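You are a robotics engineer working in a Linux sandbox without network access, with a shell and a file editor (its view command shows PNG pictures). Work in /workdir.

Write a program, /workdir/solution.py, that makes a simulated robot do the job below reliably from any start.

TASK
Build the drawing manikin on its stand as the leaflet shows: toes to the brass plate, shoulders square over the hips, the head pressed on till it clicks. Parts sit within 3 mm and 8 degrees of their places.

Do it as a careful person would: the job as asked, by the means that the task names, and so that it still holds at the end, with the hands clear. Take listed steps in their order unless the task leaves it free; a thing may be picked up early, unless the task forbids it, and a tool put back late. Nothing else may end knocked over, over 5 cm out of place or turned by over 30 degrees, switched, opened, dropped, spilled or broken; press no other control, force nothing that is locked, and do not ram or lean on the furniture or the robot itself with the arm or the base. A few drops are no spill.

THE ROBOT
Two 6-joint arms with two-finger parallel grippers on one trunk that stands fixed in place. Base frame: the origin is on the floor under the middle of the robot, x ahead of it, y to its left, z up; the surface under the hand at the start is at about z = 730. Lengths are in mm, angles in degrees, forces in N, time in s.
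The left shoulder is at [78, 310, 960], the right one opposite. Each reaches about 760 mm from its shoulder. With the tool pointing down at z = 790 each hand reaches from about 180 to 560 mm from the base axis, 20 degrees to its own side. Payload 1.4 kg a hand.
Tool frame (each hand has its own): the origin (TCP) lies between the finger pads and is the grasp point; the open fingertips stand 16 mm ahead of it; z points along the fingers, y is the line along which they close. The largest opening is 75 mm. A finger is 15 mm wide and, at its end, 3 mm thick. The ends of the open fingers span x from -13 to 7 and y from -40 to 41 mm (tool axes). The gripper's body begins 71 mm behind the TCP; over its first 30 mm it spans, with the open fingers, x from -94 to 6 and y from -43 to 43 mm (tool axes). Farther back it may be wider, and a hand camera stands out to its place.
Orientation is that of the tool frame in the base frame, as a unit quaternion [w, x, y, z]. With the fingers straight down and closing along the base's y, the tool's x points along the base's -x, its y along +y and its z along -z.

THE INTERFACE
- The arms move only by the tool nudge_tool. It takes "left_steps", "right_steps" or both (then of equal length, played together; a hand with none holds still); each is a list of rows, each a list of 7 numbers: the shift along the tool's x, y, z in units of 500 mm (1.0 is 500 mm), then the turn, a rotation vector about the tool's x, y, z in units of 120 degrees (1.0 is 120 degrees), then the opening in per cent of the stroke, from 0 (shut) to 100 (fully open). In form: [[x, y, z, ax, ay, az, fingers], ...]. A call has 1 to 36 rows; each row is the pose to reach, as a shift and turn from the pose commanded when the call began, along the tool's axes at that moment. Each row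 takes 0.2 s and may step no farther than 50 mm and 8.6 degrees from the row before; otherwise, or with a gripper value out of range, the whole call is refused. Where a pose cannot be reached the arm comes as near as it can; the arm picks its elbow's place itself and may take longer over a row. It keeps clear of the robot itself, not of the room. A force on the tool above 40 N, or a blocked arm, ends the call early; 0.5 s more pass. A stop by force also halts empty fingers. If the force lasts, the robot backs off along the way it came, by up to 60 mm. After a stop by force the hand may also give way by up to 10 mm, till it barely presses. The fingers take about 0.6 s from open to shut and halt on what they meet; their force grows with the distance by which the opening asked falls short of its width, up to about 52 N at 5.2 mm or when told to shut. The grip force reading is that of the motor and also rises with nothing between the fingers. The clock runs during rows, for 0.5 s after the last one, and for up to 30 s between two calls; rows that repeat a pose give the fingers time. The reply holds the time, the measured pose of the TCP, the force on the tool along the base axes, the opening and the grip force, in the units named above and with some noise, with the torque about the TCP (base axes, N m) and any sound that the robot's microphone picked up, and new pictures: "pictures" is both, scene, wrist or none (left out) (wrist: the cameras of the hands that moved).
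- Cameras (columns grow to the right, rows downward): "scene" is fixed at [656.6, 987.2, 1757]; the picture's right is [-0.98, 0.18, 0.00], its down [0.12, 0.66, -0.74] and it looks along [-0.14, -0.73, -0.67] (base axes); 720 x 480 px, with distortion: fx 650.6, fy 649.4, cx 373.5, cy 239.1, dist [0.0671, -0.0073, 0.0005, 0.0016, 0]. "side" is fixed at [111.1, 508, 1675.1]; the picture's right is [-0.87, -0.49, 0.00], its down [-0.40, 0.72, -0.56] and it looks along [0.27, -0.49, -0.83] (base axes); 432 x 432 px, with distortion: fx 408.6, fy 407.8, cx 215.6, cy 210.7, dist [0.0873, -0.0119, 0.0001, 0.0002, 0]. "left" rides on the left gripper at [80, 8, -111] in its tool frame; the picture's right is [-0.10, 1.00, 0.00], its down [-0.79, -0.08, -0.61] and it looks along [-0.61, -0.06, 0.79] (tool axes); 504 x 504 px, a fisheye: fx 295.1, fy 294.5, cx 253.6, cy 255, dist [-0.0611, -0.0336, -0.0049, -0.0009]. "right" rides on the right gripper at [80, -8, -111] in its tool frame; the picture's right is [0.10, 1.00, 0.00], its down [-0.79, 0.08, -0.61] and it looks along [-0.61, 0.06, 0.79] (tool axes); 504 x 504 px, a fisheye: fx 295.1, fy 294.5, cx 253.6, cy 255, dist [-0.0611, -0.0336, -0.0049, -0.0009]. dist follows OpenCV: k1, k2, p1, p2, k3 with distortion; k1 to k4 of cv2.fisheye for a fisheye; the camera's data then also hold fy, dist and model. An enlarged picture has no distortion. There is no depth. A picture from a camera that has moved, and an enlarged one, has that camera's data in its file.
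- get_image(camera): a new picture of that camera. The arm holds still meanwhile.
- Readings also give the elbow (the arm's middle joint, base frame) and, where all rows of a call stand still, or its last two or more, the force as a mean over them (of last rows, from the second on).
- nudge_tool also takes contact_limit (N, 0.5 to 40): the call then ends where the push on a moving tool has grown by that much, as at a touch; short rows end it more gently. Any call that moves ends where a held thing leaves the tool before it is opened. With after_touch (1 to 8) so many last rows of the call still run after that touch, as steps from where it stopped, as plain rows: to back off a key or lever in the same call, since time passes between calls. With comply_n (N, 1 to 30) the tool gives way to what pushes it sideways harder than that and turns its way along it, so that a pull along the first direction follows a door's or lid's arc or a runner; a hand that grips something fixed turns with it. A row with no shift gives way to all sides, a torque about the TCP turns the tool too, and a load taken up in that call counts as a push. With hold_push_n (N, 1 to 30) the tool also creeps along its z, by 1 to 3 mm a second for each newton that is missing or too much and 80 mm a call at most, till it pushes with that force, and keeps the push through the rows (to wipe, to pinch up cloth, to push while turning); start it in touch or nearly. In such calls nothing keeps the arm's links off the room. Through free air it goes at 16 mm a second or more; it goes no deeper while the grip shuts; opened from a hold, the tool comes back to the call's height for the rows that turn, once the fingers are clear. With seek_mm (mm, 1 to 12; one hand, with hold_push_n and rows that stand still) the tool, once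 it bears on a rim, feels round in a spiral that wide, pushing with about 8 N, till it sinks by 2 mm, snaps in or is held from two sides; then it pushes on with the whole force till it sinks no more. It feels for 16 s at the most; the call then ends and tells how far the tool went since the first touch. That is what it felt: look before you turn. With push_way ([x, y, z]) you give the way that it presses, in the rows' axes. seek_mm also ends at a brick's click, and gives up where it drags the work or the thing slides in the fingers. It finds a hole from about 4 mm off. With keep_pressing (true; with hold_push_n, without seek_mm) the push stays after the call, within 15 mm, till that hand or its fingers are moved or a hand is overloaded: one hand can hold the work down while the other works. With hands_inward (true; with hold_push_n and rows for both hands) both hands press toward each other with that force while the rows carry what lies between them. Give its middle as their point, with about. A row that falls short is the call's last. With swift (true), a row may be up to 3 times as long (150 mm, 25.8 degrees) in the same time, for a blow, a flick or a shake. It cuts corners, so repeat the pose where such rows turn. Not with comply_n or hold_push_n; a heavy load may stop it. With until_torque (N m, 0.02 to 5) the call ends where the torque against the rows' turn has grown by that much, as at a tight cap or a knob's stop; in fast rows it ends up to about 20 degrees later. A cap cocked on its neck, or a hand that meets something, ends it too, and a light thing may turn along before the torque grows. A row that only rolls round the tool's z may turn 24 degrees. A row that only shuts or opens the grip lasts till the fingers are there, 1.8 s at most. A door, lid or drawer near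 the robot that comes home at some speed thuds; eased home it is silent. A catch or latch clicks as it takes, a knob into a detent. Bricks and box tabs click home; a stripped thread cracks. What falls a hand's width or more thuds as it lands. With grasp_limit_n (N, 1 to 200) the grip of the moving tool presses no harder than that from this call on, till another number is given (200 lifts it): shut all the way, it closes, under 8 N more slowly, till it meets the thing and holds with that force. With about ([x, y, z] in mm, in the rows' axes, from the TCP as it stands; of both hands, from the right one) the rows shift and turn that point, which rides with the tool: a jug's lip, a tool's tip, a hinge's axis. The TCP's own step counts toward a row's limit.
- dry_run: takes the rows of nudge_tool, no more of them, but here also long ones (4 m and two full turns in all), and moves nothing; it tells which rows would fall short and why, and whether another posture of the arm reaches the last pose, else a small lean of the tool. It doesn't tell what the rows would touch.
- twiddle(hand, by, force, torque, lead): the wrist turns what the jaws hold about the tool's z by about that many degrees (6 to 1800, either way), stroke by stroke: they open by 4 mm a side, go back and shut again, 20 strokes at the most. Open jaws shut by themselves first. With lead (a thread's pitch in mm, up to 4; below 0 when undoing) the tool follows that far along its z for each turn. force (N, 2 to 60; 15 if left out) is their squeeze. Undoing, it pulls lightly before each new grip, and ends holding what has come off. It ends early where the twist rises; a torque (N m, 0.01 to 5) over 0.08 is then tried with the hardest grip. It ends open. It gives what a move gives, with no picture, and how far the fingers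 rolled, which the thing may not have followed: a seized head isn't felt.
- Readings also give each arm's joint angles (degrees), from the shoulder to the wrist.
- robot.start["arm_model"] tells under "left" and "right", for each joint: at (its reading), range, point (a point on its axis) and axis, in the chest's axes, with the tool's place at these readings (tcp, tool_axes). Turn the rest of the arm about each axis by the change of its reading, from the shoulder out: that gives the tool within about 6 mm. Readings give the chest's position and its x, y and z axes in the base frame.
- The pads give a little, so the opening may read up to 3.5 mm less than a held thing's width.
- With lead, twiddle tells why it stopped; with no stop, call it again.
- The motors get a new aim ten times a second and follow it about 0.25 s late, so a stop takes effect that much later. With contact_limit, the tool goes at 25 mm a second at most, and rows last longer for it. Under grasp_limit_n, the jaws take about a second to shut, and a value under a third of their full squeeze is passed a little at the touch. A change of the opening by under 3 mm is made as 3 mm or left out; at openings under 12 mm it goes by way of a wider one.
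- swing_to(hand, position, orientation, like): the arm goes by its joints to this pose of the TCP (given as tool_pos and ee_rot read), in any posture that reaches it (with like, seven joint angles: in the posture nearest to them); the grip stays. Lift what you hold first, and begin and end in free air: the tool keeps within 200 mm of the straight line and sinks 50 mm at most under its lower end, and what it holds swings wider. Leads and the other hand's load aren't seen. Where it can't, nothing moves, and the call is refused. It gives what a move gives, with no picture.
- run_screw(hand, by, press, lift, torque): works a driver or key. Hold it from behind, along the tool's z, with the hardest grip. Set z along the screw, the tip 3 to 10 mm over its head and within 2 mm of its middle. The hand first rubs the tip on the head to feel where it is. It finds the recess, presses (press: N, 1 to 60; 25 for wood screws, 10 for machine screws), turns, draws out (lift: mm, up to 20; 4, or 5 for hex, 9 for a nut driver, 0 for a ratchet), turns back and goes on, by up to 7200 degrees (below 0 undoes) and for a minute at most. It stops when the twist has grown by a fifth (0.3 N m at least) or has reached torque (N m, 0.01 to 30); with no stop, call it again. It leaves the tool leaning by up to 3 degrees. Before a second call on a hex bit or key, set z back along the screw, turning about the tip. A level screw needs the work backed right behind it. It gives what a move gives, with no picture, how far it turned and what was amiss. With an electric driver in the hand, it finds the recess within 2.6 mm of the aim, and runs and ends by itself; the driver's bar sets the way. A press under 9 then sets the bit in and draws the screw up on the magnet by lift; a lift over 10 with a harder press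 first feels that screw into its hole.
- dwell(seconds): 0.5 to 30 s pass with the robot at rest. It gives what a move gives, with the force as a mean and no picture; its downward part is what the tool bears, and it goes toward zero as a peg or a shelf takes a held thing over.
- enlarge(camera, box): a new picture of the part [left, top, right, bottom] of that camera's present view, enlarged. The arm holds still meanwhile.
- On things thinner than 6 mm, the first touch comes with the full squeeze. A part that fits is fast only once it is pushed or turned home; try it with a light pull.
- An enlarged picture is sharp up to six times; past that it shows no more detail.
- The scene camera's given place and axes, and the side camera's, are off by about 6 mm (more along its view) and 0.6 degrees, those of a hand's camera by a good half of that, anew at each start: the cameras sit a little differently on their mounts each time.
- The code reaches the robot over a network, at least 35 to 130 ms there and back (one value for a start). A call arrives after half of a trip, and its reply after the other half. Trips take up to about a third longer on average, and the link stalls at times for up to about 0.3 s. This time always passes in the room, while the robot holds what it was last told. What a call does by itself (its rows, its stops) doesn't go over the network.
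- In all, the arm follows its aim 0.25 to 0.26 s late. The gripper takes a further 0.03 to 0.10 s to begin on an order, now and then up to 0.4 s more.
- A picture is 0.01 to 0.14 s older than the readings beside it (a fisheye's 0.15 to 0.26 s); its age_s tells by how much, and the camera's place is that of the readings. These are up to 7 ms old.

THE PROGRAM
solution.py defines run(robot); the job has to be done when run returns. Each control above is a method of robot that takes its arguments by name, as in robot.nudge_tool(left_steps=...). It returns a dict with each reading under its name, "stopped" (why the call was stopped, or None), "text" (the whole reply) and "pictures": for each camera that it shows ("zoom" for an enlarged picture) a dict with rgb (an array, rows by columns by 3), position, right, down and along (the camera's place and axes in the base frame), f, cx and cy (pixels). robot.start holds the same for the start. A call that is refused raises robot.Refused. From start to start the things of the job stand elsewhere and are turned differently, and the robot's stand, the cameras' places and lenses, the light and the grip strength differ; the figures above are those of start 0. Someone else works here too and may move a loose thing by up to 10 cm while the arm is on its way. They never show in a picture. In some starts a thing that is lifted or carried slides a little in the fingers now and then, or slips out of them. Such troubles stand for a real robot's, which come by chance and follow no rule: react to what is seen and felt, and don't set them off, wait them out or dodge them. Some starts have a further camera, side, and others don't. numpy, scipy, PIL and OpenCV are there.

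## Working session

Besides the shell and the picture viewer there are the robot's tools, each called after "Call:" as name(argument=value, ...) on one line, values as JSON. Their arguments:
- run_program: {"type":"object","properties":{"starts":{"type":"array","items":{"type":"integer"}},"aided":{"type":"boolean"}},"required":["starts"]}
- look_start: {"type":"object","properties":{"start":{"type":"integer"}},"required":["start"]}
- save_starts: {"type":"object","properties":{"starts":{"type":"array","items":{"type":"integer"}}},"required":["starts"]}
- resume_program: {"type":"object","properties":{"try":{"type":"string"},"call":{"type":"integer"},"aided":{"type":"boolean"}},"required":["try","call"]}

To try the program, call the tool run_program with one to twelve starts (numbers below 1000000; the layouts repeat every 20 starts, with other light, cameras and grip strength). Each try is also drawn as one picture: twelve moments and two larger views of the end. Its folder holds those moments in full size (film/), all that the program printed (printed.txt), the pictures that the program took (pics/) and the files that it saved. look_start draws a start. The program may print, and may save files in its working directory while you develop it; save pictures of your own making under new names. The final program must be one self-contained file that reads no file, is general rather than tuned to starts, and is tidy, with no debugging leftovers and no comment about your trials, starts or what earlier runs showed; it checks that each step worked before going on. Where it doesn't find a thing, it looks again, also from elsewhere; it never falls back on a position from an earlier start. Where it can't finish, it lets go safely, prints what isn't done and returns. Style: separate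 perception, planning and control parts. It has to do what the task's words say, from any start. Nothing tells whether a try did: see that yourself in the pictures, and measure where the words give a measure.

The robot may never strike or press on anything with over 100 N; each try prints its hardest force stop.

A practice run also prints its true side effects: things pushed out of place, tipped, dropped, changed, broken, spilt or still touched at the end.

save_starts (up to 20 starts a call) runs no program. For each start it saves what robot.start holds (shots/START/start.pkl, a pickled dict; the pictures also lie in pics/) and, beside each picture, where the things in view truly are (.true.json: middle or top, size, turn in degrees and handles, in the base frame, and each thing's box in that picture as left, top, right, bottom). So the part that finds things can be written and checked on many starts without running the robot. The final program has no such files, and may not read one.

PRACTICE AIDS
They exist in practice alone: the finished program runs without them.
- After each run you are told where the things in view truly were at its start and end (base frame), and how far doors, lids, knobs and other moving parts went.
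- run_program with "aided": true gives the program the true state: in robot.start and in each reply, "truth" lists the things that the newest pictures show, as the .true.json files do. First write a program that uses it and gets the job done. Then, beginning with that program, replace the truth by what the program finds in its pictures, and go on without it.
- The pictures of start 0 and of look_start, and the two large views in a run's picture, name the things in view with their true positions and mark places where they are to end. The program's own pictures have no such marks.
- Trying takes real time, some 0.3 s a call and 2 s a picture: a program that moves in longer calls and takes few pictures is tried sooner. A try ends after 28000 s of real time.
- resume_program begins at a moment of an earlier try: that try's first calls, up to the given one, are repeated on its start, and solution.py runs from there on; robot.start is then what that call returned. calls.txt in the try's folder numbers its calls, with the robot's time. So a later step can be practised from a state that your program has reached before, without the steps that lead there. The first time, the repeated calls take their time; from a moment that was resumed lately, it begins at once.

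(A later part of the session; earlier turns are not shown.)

View /workdir/v/p.png

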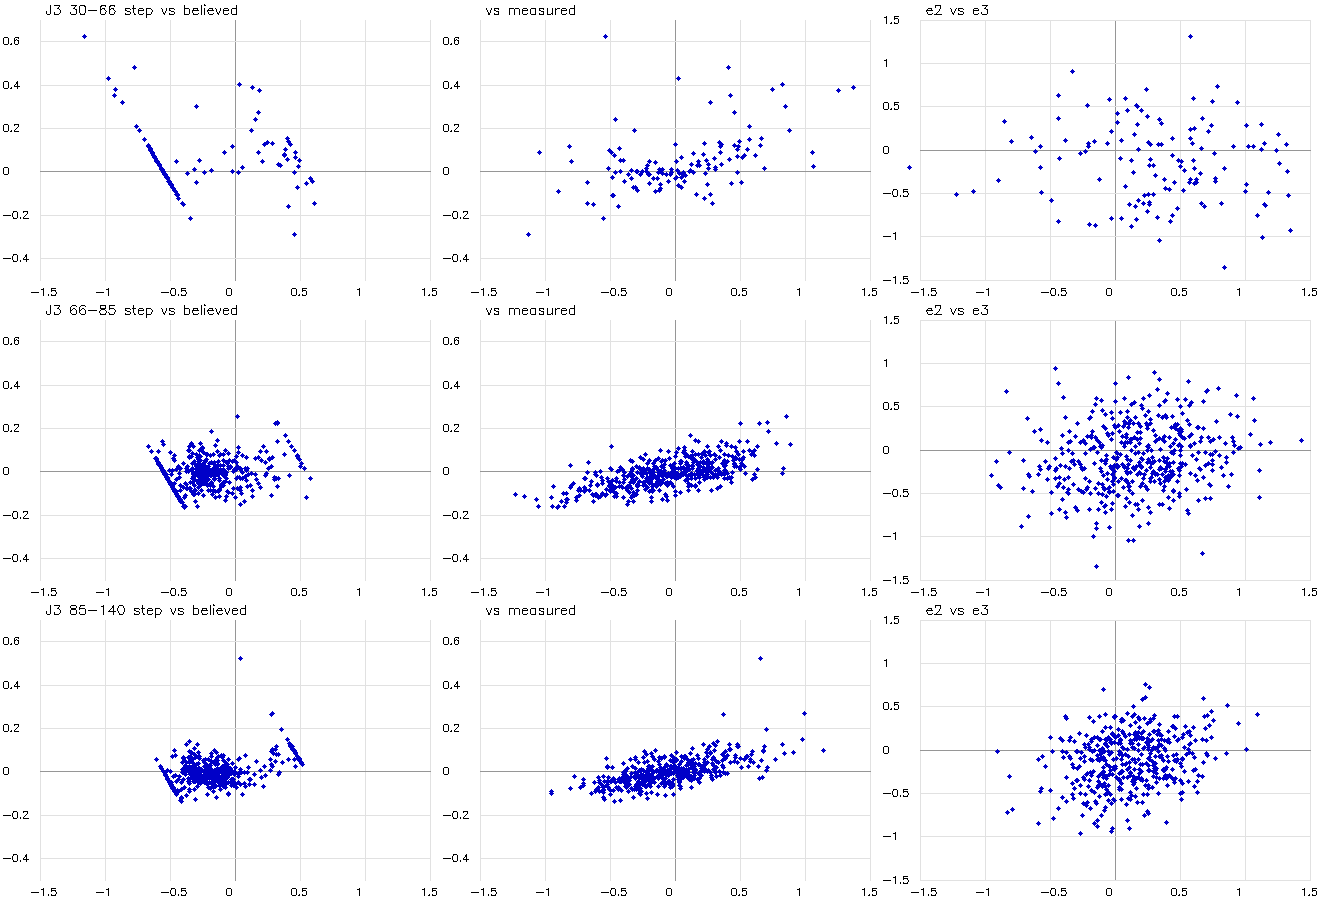

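```bash
cd /workdir && for s in 1 2 3 4 5 6; do echo "== $s"; grep -A2 -h " bring " runs/015_start$s/log.txt | grep measure_at | sed 's/.*c=[0-9]* //; s/(.*//' | cut -c1-125; done; python3 -c "
import cv2,numpy as np
a=[cv2.resize(cv2.imread(f'runs/015_start{s}/d/{n}.jpg'),(600,600)) for s,n in ((6,'070'),(6,'071'))]
cv2.imwrite('v/a.jpg',np.hstack(a))"
```

```text
== 1
right shin [-5.06  0.69 27.85  0.38 -0.44 -0.53] m 0.98 own [ 0.56 -0.29 -0.2  -0.27 -0.56 -0.07] 
left shin [-2.51  1.34 34.18 -0.08  0.04  0.86] m 0.99 own [-0.25  0.22 -0.67 -0.04  0.36  0.36] 
right thigh [-2.79  0.41 27.51  0.57  1.45 -0.1 ] m 0.95 own [-0.4   0.07 -0.33  0.18  0.47  0.  ] 
left thigh [-1.16 -1.83 33.81  0.05  0.46  0.48] m 0.9 own [-0.07 -0.38 -0.27 -0.45  0.14  0.  ] 
hips [-1.79 -2.67 34.23  0.41  0.75 -1.04] m 0.91 own [ 0.36 -0.13 -0.21 -0.03  0.15  0.2 ] 
== 2
right shin [-2.73  0.28 26.81  0.05 -0.82 -1.11] m 1.0 own [ 1.15 -0.61 -0.26 -0.41 -1.03 -0.2 ] 
left shin [-1.57 -1.35 32.58 -0.91  0.59  0.21] m 0.98 own [-0.06  0.11 -0.41 -0.58  0.33 -0.04] 
right thigh [-3.91  2.82 26.9   1.12  1.54 -0.1 ] m 0.94 own [-0.37  0.19 -0.12  0.5   0.44  0.  ] 
left thigh [ 0.66 -0.87 33.65 -0.89  0.38  0.26] m 0.93 own [ 0.09 -0.56  0.05 -0.91 -0.14  0.  ] 
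hips [-1.05 -1.98 28.12  0.93  0.68  0.52] m 0.88 own [ 0.31 -0.1  -0.19  0.24  0.07  2.56] 
waist [ 6.82 -5.2  57.19 -0.14 -1.2  -0.12] m 1.0 own [ 0.25 -0.59 -0.28  0.14  0.49  0.  ] 
chest [-5.94 -2.36 26.05 -1.67  0.57  0.09] m 0.97 own [-0.4   0.26 -0.12 -0.2   0.26  0.08] 
head [ 1.86 -4.95 36.41 -0.2  -0.41 -0.49] m 0.98 own [-0.14 -0.04 -0.04 -0.56 -0.97  0.  ] 
== 3
right shin [-2.67 -4.88 35.14 -0.08 -0.42 -0.6 ] m 0.99 own [ 0.49 -0.27 -0.18 -0.05 -0.1  -0.32] 
left shin [-2.24  1.27 33.24 -0.5   0.39  0.55] m 0.94 own [-0.04 -0.01 -0.04 -0.31  0.09  0.27] 
right thigh [-2.9  -0.17 28.81  0.64  1.3  -1.  ] m 0.93 own [-0.06 -0.21 -0.3   0.2   0.53  0.  ] 
left thigh [-0.61 -1.26 35.95 -0.29 -0.29 -0.19] m 0.94 own [ 0.09 -0.54 -0.   -0.52 -0.05  0.  ] 
hips [-0.76 -4.93 33.29  0.25  0.66 -1.13] m 0.87 own [ 0.54 -0.1  -0.16  0.03  0.1   0.19] 
waist [ 8.5  -0.81 59.57 -1.15 -1.33 -0.18] m 0.99 own [-0.29 -0.55 -0.01 -0.84 -0.07  0.  ] 
chest [-0.89 -2.78 35.98 -0.29 -1.83 -6.4 ] m 0.92 own [ 0.52 -1.85  0.08  0.22 -0.83 -6.83] 
== 4
right shin [-10.16  -3.64  25.03   0.11   0.28  -1.23] m 0.98 own [ 0.64 -0.3  -0.17 -0.18 -0.63 -0.44] 
left shin [-0.81 -1.41 32.12 -1.58  0.82  1.03] m 1.0 own [-0.35 -0.05 -0.22 -1.22  0.61  0.92] 
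right thigh [-2.59  1.74 27.27  1.19  1.64 -0.31] m 0.96 own [-0.61  0.28 -0.08  0.76  0.98  0.  ] 
left thigh [ 0.54 -0.73 36.28 -1.11  0.29  0.69] m 0.96 own [-0.09 -0.44 -0.07 -1.27  0.34  0.  ] 
hips [-4.1  -4.56 33.88  0.22  1.01 -0.3 ] m 0.95 own [-0.19 -0.18 -0.14  0.05  0.09  1.21] 
== 5
right shin [-5.23  0.46 27.56  0.35 -0.13 -0.62] m 1.0 own [ 0.88 -0.4  -0.19 -0.1  -0.4   0.09] 
left shin [-0.85 -0.48 33.51 -0.73  0.15 -0.43] m 0.98 own [ 0.01 -0.   -0.21 -0.58  0.15 -0.58] 
right thigh [-1.93  1.05 32.88  0.72  1.06  0.17] m 0.92 own [-0.02 -0.06  4.1   0.18 -0.    0.  ] 
left thigh [-0.52 -2.04 36.57 -0.55  0.09  0.57] m 0.99 own [-0.   -0.83 -0.14 -0.81  0.05  0.  ] 
hips [-1.78 -0.16 31.48  0.57  0.63 -0.66] m 0.97 own [ 0.5  -0.09 -0.17  0.11 -0.11  1.1 ] 
waist [ 7.13 -0.26 56.49 -0.32 -0.81  2.23] m 0.96 own [ 0.03 -0.29 -0.21 -0.1   0.25  0.  ] 
chest [-3.25 -1.4  35.17  0.07  0.58 -5.08] m 0.97 own [-0.18 -1.2   0.22  0.54  1.18 -4.99] 
== 6
right shin [-5.19 -0.82 28.85  0.27 -0.1  -0.87] m 0.96 own [ 0.64 -0.35 -0.31  0.   -0.18  0.31] 
left shin [-1.63  0.76 34.5  -0.66  0.12  1.55] m 0.94 own [-0.02  0.29 -0.27 -0.47  0.24  1.15] 
right thigh [ 0.45  2.01 31.3  -0.52 -1.08 -0.69] m 0.93 own [ 1.45 -1.34  1.76 -1.05 -1.47  0.  ] 
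left thigh [ 0.79 -0.05 35.45 -0.95  0.17 -0.2 ] m 0.96 own [ 0.01 -0.47 -0.06 -0.96  0.12  0.  ] 
hips [-0.6   0.15 25.1   0.65  0.75 -1.16] m 0.97 own [ 0.16 -0.11 -0.06  0.05 -0.34  0.46] 
```

View /workdir/v/a.jpg

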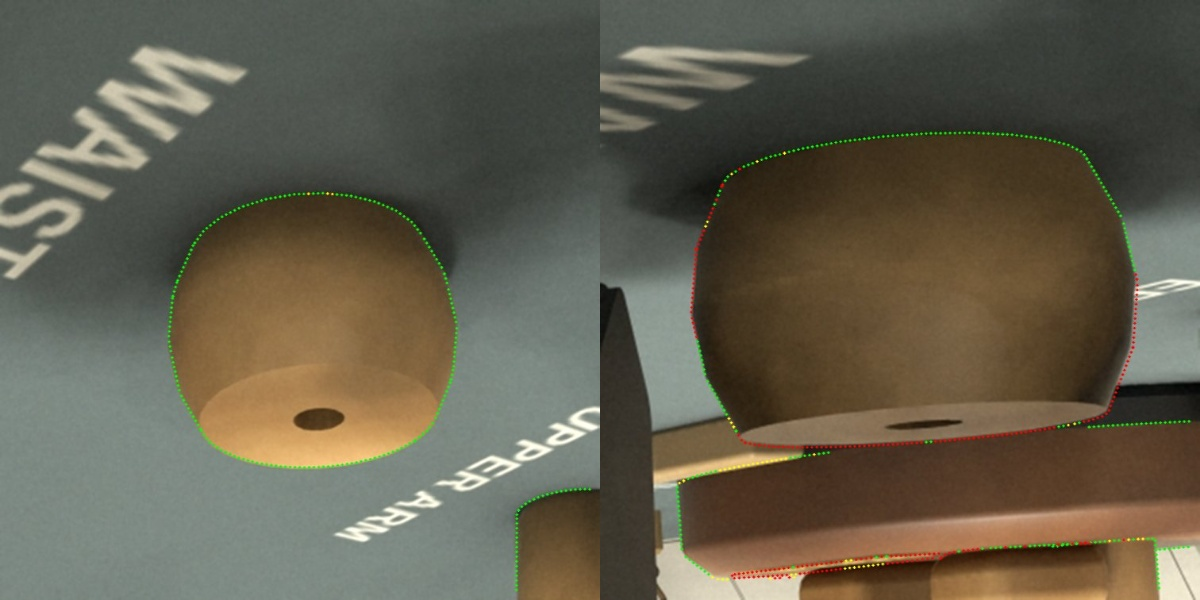

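```bash
cd /workdir && wc -l src/*.py *.py && cat src/a_geom.py src/b_model.py
```

```text
    94 src/a_geom.py
   209 src/b_model.py
   203 src/c_vision.py
   268 src/d_belief.py
    19 src/e_world.py
   277 src/f_plan.py
   132 src/g_arm.py
   167 src/h_job.py
    72 ba.py
    25 dev.py
    17 devlib.py
    77 devrun.py
    50 fing.py
    17 fr.py
    24 kfit.py
    38 kin0.py
    31 lib0.py
    94 lib1.py
    14 mont.py
    23 plot.py
    62 sba.py
    78 shapes_fit.py
  1482 solution.py
    21 t1.py
    10 t10.py
    27 t11.py
    16 t2.py
    13 t3.py
    17 t4.py
    16 t5.py
    23 t6.py
    12 t7.py
    14 t8.py
     8 t9.py
    48 x1.py
    15 x2.py
    15 x3.py
    26 x4.py
    15 x5.py
    26 x6.py
    19 x7.py
  3814 total
import itertools

import cv2
import numpy as np
from scipy.spatial import cKDTree
from scipy.spatial.transform import Rotation

# ======================================================================================
# Geometry. Frames are 4x4 matrices, or stacks of them; lengths in mm, angles in degrees.
# ======================================================================================

RAD = np.pi / 180
X, Y, Z = np.eye(3)
inv = np.linalg.inv


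def frame(at=(0, 0, 0), turn=(0, 0, 0)):
    """The frame with this origin and rotation vector."""
    at, turn = np.broadcast_arrays(np.asarray(at, float), np.asarray(turn, float))
    T = np.zeros(at.shape[:-1] + (4, 4))
    T[..., :3, :3] = Rotation.from_rotvec(turn.reshape(-1, 3) * RAD).as_matrix().reshape(at.shape + (3,))
    T[..., :3, 3] = at
    T[..., 3, 3] = 1
    return T


def turned(axis, angle):
    return frame(turn=np.multiply.outer(angle, axis))


def moved(axis, length):
    return frame(np.multiply.outer(length, axis))


def twist(T):
    """Shift and rotation vector of a frame."""
    turn = Rotation.from_matrix(T[..., :3, :3].reshape(-1, 3, 3)).as_rotvec(degrees=True)
    return np.concatenate([T[..., :3, 3], turn.reshape(T.shape[:-2] + (3,))], -1)


def apply(T, points):
    return np.asarray(points, float) @ T[:3, :3].T + T[:3, 3]


def origin(T):
    return T[..., :3, 3]


def norm(v):
    return np.linalg.norm(v, axis=-1)


def unit(v):
    return v / np.maximum(norm(v), 1e-9)[..., None]


def ramp(x, low, high):
    """0 at low, 1 at high."""
    return np.clip((x - low) / (high - low), 0, 1)


def adjoint(T):
    """Carries a small motion given in frame T into the frame that T is given in."""
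    R = T[:3, :3]
    A = np.zeros((6, 6))
    A[:3, :3] = A[3:, 3:] = R
    A[:3, 3:] = np.cross(origin(T), R.T).T * RAD
    return A


def difference(T, goal):
    """Shift and turn, along the base axes, from a frame to a goal."""
    return np.concatenate([origin(goal) - origin(T), twist(goal @ inv(T))[..., 3:]], -1)


def between(T, goal, shares):
    steps = np.multiply.outer(shares, difference(T, goal))
    out = frame(turn=steps[..., 3:]) @ T
    out[..., :3, 3] = origin(T) + steps[..., :3]
    return out


def heading(T):
    return np.arctan2(T[..., 1, 0], T[..., 0, 0]) / RAD


def tilt(T):
    return np.arccos(np.clip(T[..., 2, 2], -1, 1)) / RAD


def wrap(angle, period=360):
    return (angle + period / 2) % period - period / 2


# ======================================================================================
# Models: the shapes of the manikin's parts and of the gripper, and the arm's kinematics.
# ======================================================================================

WOOD, STEEL, WALNUT, BRASS, DARK = range(5)


class Shape:
    """A solid made of lofts, each a stack of closed rings of one material."""

    def __init__(self, *lofts, spacing=3.5):
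        points, edges, sides, normals, centres, materials, skin = [], [], [], [], [], [], []
        self.cells = []
        first_point = first_face = 0
        for rings, material in lofts:
            count, around = rings.shape[:2]
            ends = [np.broadcast_to(ring.mean(0), (1, around, 3)) for ring in (rings[0], rings[-1])]
            capped = np.concatenate([ends[0], rings, ends[1]])
            a, d = capped[:-1], capped[1:]
            b, c = np.roll(a, -1, 1), np.roll(d, -1, 1)
            normal = unit(np.cross(c - a, d - b)).reshape(-1, 3)
            centre = ((a + b + c + d) / 4).reshape(-1, 3)
            point = np.arange(count * around).reshape(count, around)
            face = np.arange((count + 1) * around).reshape(count + 1, around)
            edge = np.c_[np.r_[point.ravel(), point[:-1].ravel()],
                         np.r_[np.roll(point, -1, 1).ravel(), point[1:].ravel()]]
            side = np.c_[np.r_[face[:-1].ravel(), np.roll(face[1:-1], 1, 1).ravel()],
                         np.r_[face[1:].ravel(), face[1:-1].ravel()]]
            convex = ((centre[side[:, 1]] - centre[side[:, 0]])
                      * (normal[side[:, 1]] - normal[side[:, 0]])).sum(1) > -1e-9
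            points.append(rings.reshape(-1, 3))
            edges.append(edge[convex] + first_point)
            sides.append(side[convex] + first_face)
            normals.append(normal)
            centres.append(centre)
            materials.append(np.full(convex.sum(), material))
            skin.append(capped)
            self.cells += [(first_point + i * around, first_point + (i + 2) * around, material)
                           for i in range(count - 1)]
            first_point += point.size
            first_face += face.size
        self.points, self.edges, self.sides, self.normals, self.centres, self.materials = map(
            np.concatenate, (points, edges, sides, normals, centres, materials))
        self.middle = (self.points.max(0) + self.points.min(0)) / 2
        self.skin = np.concatenate([covering(rings, spacing) for rings in skin])


def covering(rings, spacing):
    """Points about evenly spread over a loft."""
    def filled(rows):
        longest = norm(np.diff(rows, axis=0)).max(1)
        return np.concatenate([np.linspace(a, b, int(length / spacing * 2) + 1, endpoint=False)
                               for a, b, length in zip(rows, rows[1:], longest)])

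    rings = filled(rings).swapaxes(0, 1)
    points = filled(np.r_[rings, rings[:1]]).reshape(-1, 3)
    return points[np.unique(np.round(points / spacing), axis=0, return_index=True)[1]]


def loft(profile, material=WOOD, square=2.0, at=np.eye(4), around=28):
    """Rings from rows (z, radius) or (z, half depth, half width); square is the superellipse's power."""
    profile = np.asarray(profile, float)
    angle = (np.arange(around) + 0.5) * 2 * np.pi / around
    x, y = (np.sign(f) * np.abs(f) ** (2 / np.reshape(square, (-1, 1))) for f in (np.cos(angle), np.sin(angle)))
    rings = np.stack([profile[:, 1:2] * x, profile[:, -1:] * y, profile[:, :1] * np.ones(around)], -1)
    return apply(at, rings), material


def ball(centre, radius, low, high, at=np.eye(4)):
    """The slice of a sphere between two heights."""
    angle = np.linspace(*np.arcsin(np.clip((np.array([low, high]) - centre) / radius, -0.995, 0.995)), 8)
    return loft(np.c_[centre + radius * np.sin(angle), radius * np.cos(angle)], at=at)


def pin(seat, length=14):
    return loft([(0, 3), (length - 1.2, 3), (length, 1.8)], STEEL, at=seat, around=16)


def block(sections, material=DARK):
    """Rectangular rings from rows (z, least x, most x, least y, most y)."""
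    return np.array([[(x0, y0, z), (x1, y0, z), (x1, y1, z), (x0, y1, z)]
                     for z, x0, x1, y0, y1 in sections], float), material


class Kind:
    """A kind of part. Its origin is the mouth of its socket, z runs up the socket and x to its back.

    seats: where the next parts' origins come to lie. pin: how far the pins stand out from them.
    period: the turn about z after which it looks the same (0 if round).
    grips: rows (height, how far beyond the TCP its axis lies, width, yaws of the hand or None for any).
    """

    def __init__(self, name, lofts, seats=(), pin_length=14, period=0, grips=()):
        self.name, self.seats, self.pin, self.period, self.grips = name, seats, pin_length, period, grips
        self.shape = Shape(*lofts, *(pin(seat, pin_length) for seat in seats if pin_length))


SHOULDERS = [frame((0, side * 39.0, 52.3), (-side * 30, 0, 0)) for side in (1, -1)]
STAND = Kind("stand", [loft([(6, 60), (17.5, 60), (22, 55)], WALNUT, around=64),
                       block([(z, -49, -37, -20, 20) for z in (22, 22.6)], BRASS)],
             seats=[frame((0, side * 18, 22)) for side in (1, -1)], period=360)
SHIN = Kind("shin", [loft([(0, 9), (15.8, 8.9), (22, 7.1), (34.8, 8.2), (57.8, 11.05), (70, 9.65)]),
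                     ball(78, 10, 70, 86),
                     loft([(6.2, 3, 6), (7, 4.75, 7.75), (8.7, 5.5, 8.5), (29.4, 5.5, 8.5), (31.1, 4.75, 7.75),
                           (31.9, 3, 6)], square=5, at=frame((0, 0, 5.5), (0, -90, 0)))],
            seats=[moved(Z, 86)], period=360, grips=[(58, 2, 22, None), (58, 8, 22, None)])
THIGH = Kind("thigh", [loft([(0, 9.4), (30, 12.3), (51.6, 13.4), (62, 11.3)]), ball(68.85, 11.6, 62, 78)],
             seats=[moved(Z, 78)], grips=[(49, 2, 27, None), (49, 8, 27, None)])
HIPS = Kind("hips", [loft([(0, 16.75, 27.9), (3, 18.95, 31.3), (14.1, 19, 31.2), (29.9, 16.5, 27.2), (36, 14.1, 23.1)],
                          square=2.6, around=40)],
            seats=[moved(Z, 36)], pin_length=34, period=180,
            grips=[(17, 4, 63, (0, 180)), (17, 4, 38, (90, -90))])
WAIST = Kind("waist", [loft([(0, 13.1), (4.4, 15.2), (9, 15.9), (13.6, 15.2), (18, 13.1)])],
             seats=[moved(Z, 18)], pin_length=0, grips=[(13, 8, 32, None)])
CHEST = Kind("chest", [loft([(0, 14.22, 22.8), (23.76, 18.99, 29.42), (44.78, 20.16, 31.68), (58.7, 18.17, 28.08),
                             (64.24, 8.14, 15.9)], square=2.6, around=40),
                       loft([(64.24, 7.16), (72, 7.16)]),
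                       *(ball(0, 10.89, -10.89, 7.67, at=shoulder) for shoulder in SHOULDERS)],
             seats=[shoulder @ moved(Z, 7.67) for shoulder in SHOULDERS] + [moved(Z, 72)], period=180,
             grips=[(46, 4, 40, (90, -90, 82, -82))])
HEAD = Kind("head", [loft([(0, 7.07), (3.3, 9.83), (15.78, 14.41), (29.27, 16.09), (37.87, 12.74), (41.24, 8.61),
                           (44, 3.18)])], grips=[(26, 2, 32, None)])
UPPER_ARM = Kind("upper arm", [loft([(0, 8.44), (16.6, 9.78), (42.3, 8.15)]), ball(49.1, 7.96, 42.3, 55)],
                 seats=[moved(Z, 55)], grips=[(28, 2, 19, None)])
FOREARM = Kind("forearm", [loft([(0, 7.66), (14, 8.28), (42, 5.94)])],
               seats=[moved(Z, 42)], grips=[(25, 3, 16, None)])
HAND = Kind("hand", [loft([(0, 6.09), (4.8, 7), (15.85, 6.7)]),
                     loft([(13.85, 2.75, 6.31), (22.2, 5.12, 10.42), (34.16, 5, 10.1), (44, 3.17, 5.61)])],
            period=180, grips=[(28, 2, 10, (90, -90)), (28, 2, 21, (0, 180))])

# The gripper, in the tool's frame. Rows of the finger: z, least x, most x, thickness.
FINGER_ROWS = [(-66, -91.5, 6, 24), (-50, -63.1, 5.9, 23.5), (-35, -43.4, 5.3, 17.9), (-20, -32.3, 6, 10.7),
               (-6, -23.4, 5.5, 6.6), (6, -14.7, 6.2, 4.3), (13, -8.1, 6.8, 2.5), (15.7, -5.7, 4, 2.4)]
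FINGERS = {side: Shape(block([(z, x0, x1, *sorted((side * 0.4, side * thick))) for z, x0, x1, thick in FINGER_ROWS]),
                       spacing=5) for side in (1, -1)}
PALM = Shape(block([(z, -94, 6, -45, 45) for z in (-92, -64)]),
             loft([(-160, 31), (-92, 31)], DARK, at=moved(X, -44), around=12),
             block([(z, -14, 66, -9, 9) for z in (-117, -105)]),
             block([(z, 66, 96, -22, 22) for z in (-127, -97)]), spacing=10)
STROKE = 75.0


class Linkage:
    """The six joints of one arm. Every method also takes stacks of joint angles or frames."""

    MOVING = [0, 1, 3, 4, 5, 6]

    def __init__(self, start, side):
        model = start["arm_model"][side]
        chest = frame(start["chest position"])
        chest[:3, :3] = Rotation.from_matrix(np.transpose(start["chest axes"])).as_matrix()
        self.zero, limits, points, axes = (np.array(model[key], float)[self.MOVING]
                                           for key in ("at", "range", "point", "axis"))
        self.low, self.high = limits.T
        self.points, self.axes = apply(chest, points), unit(axes @ chest[:3, :3].T)
        self.screws = np.zeros((6, 4, 4))
        self.screws[:, :3, :3] = np.cross(np.eye(3), self.axes[:, None])
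        self.screws[:, :3, 3] = np.cross(self.points, self.axes)
        tool = frame(model["tcp"])
        tool[:3, :3] = Rotation.from_matrix(np.transpose(model["tool_axes"])).as_matrix()
        self.tool = chest @ tool

    def chain(self, joints):
        """The tool's frame, and a point on and the direction of each joint's axis."""
        T = np.broadcast_to(np.eye(4), joints.shape[:-1] + (4, 4))
        points, axes = [], []
        for i, screw in enumerate(self.screws):
            points.append(T[..., :3, :3] @ self.points[i] + origin(T))
            axes.append(T[..., :3, :3] @ self.axes[i])
            angle = (joints[..., i] - self.zero[i])[..., None, None] * RAD
            T = T @ (np.eye(4) + np.sin(angle) * screw + (1 - np.cos(angle)) * (screw @ screw))
        return T @ self.tool, np.stack(points, -2), np.stack(axes, -2)

    def pose(self, joints):
        return self.chain(joints)[0]

    def jacobian(self, joints, point=(0, 0, 0)):
        """How a point of the tool shifts and turns, along the base axes, per degree of each joint."""
        T, points, axes = self.chain(joints)
        arm = origin(T @ frame(point))[..., None, :] - points
        return np.concatenate([np.cross(axes, arm) * RAD, axes], -1).swapaxes(-1, -2)

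    def load(self, joints):
        """Roughly the torque (N m) that the arm's own weight puts on each joint."""
        T, points, axes = self.chain(joints)
        masses = np.array([0, 0.45, 0.5, 0.4, 0.35, 0.7])
        centres = points.copy()
        centres[..., 1:3, :] = (points[..., 1:3, :] + points[..., 2:4, :]) / 2
        centres[..., 5, :] = origin(T @ frame((-44, 0, -100)))
        carried = np.triu(np.ones((6, 6))) * masses
        moments = carried @ centres - carried.sum(1)[:, None] * points
        return (np.cross(moments, -9.81e-3 * Z) * axes).sum(-1)

    def solve(self, goal, seed, rounds=25):
        """Joint angles that bring the tool to the goal, and by how much they miss it."""
        joints = np.array(np.broadcast_to(seed, goal.shape[:-2] + (6,)))
        weight = np.array([1, 1, 1, 4, 4, 4])
        for _ in range(rounds):
            error = difference(self.pose(joints), goal) * weight
            if np.abs(error).max() < 2e-3:
                break
            J = self.jacobian(joints) * weight[:, None]
            Jt = J.swapaxes(-1, -2)
            step = np.linalg.solve(Jt @ J + 0.02 * np.eye(6), Jt @ error[..., None])[..., 0]
            step /= np.maximum(np.abs(step).max(-1, keepdims=True) / 20, 1)
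            joints = np.clip(joints + step, self.low, self.high)
        return joints, norm(error)
```

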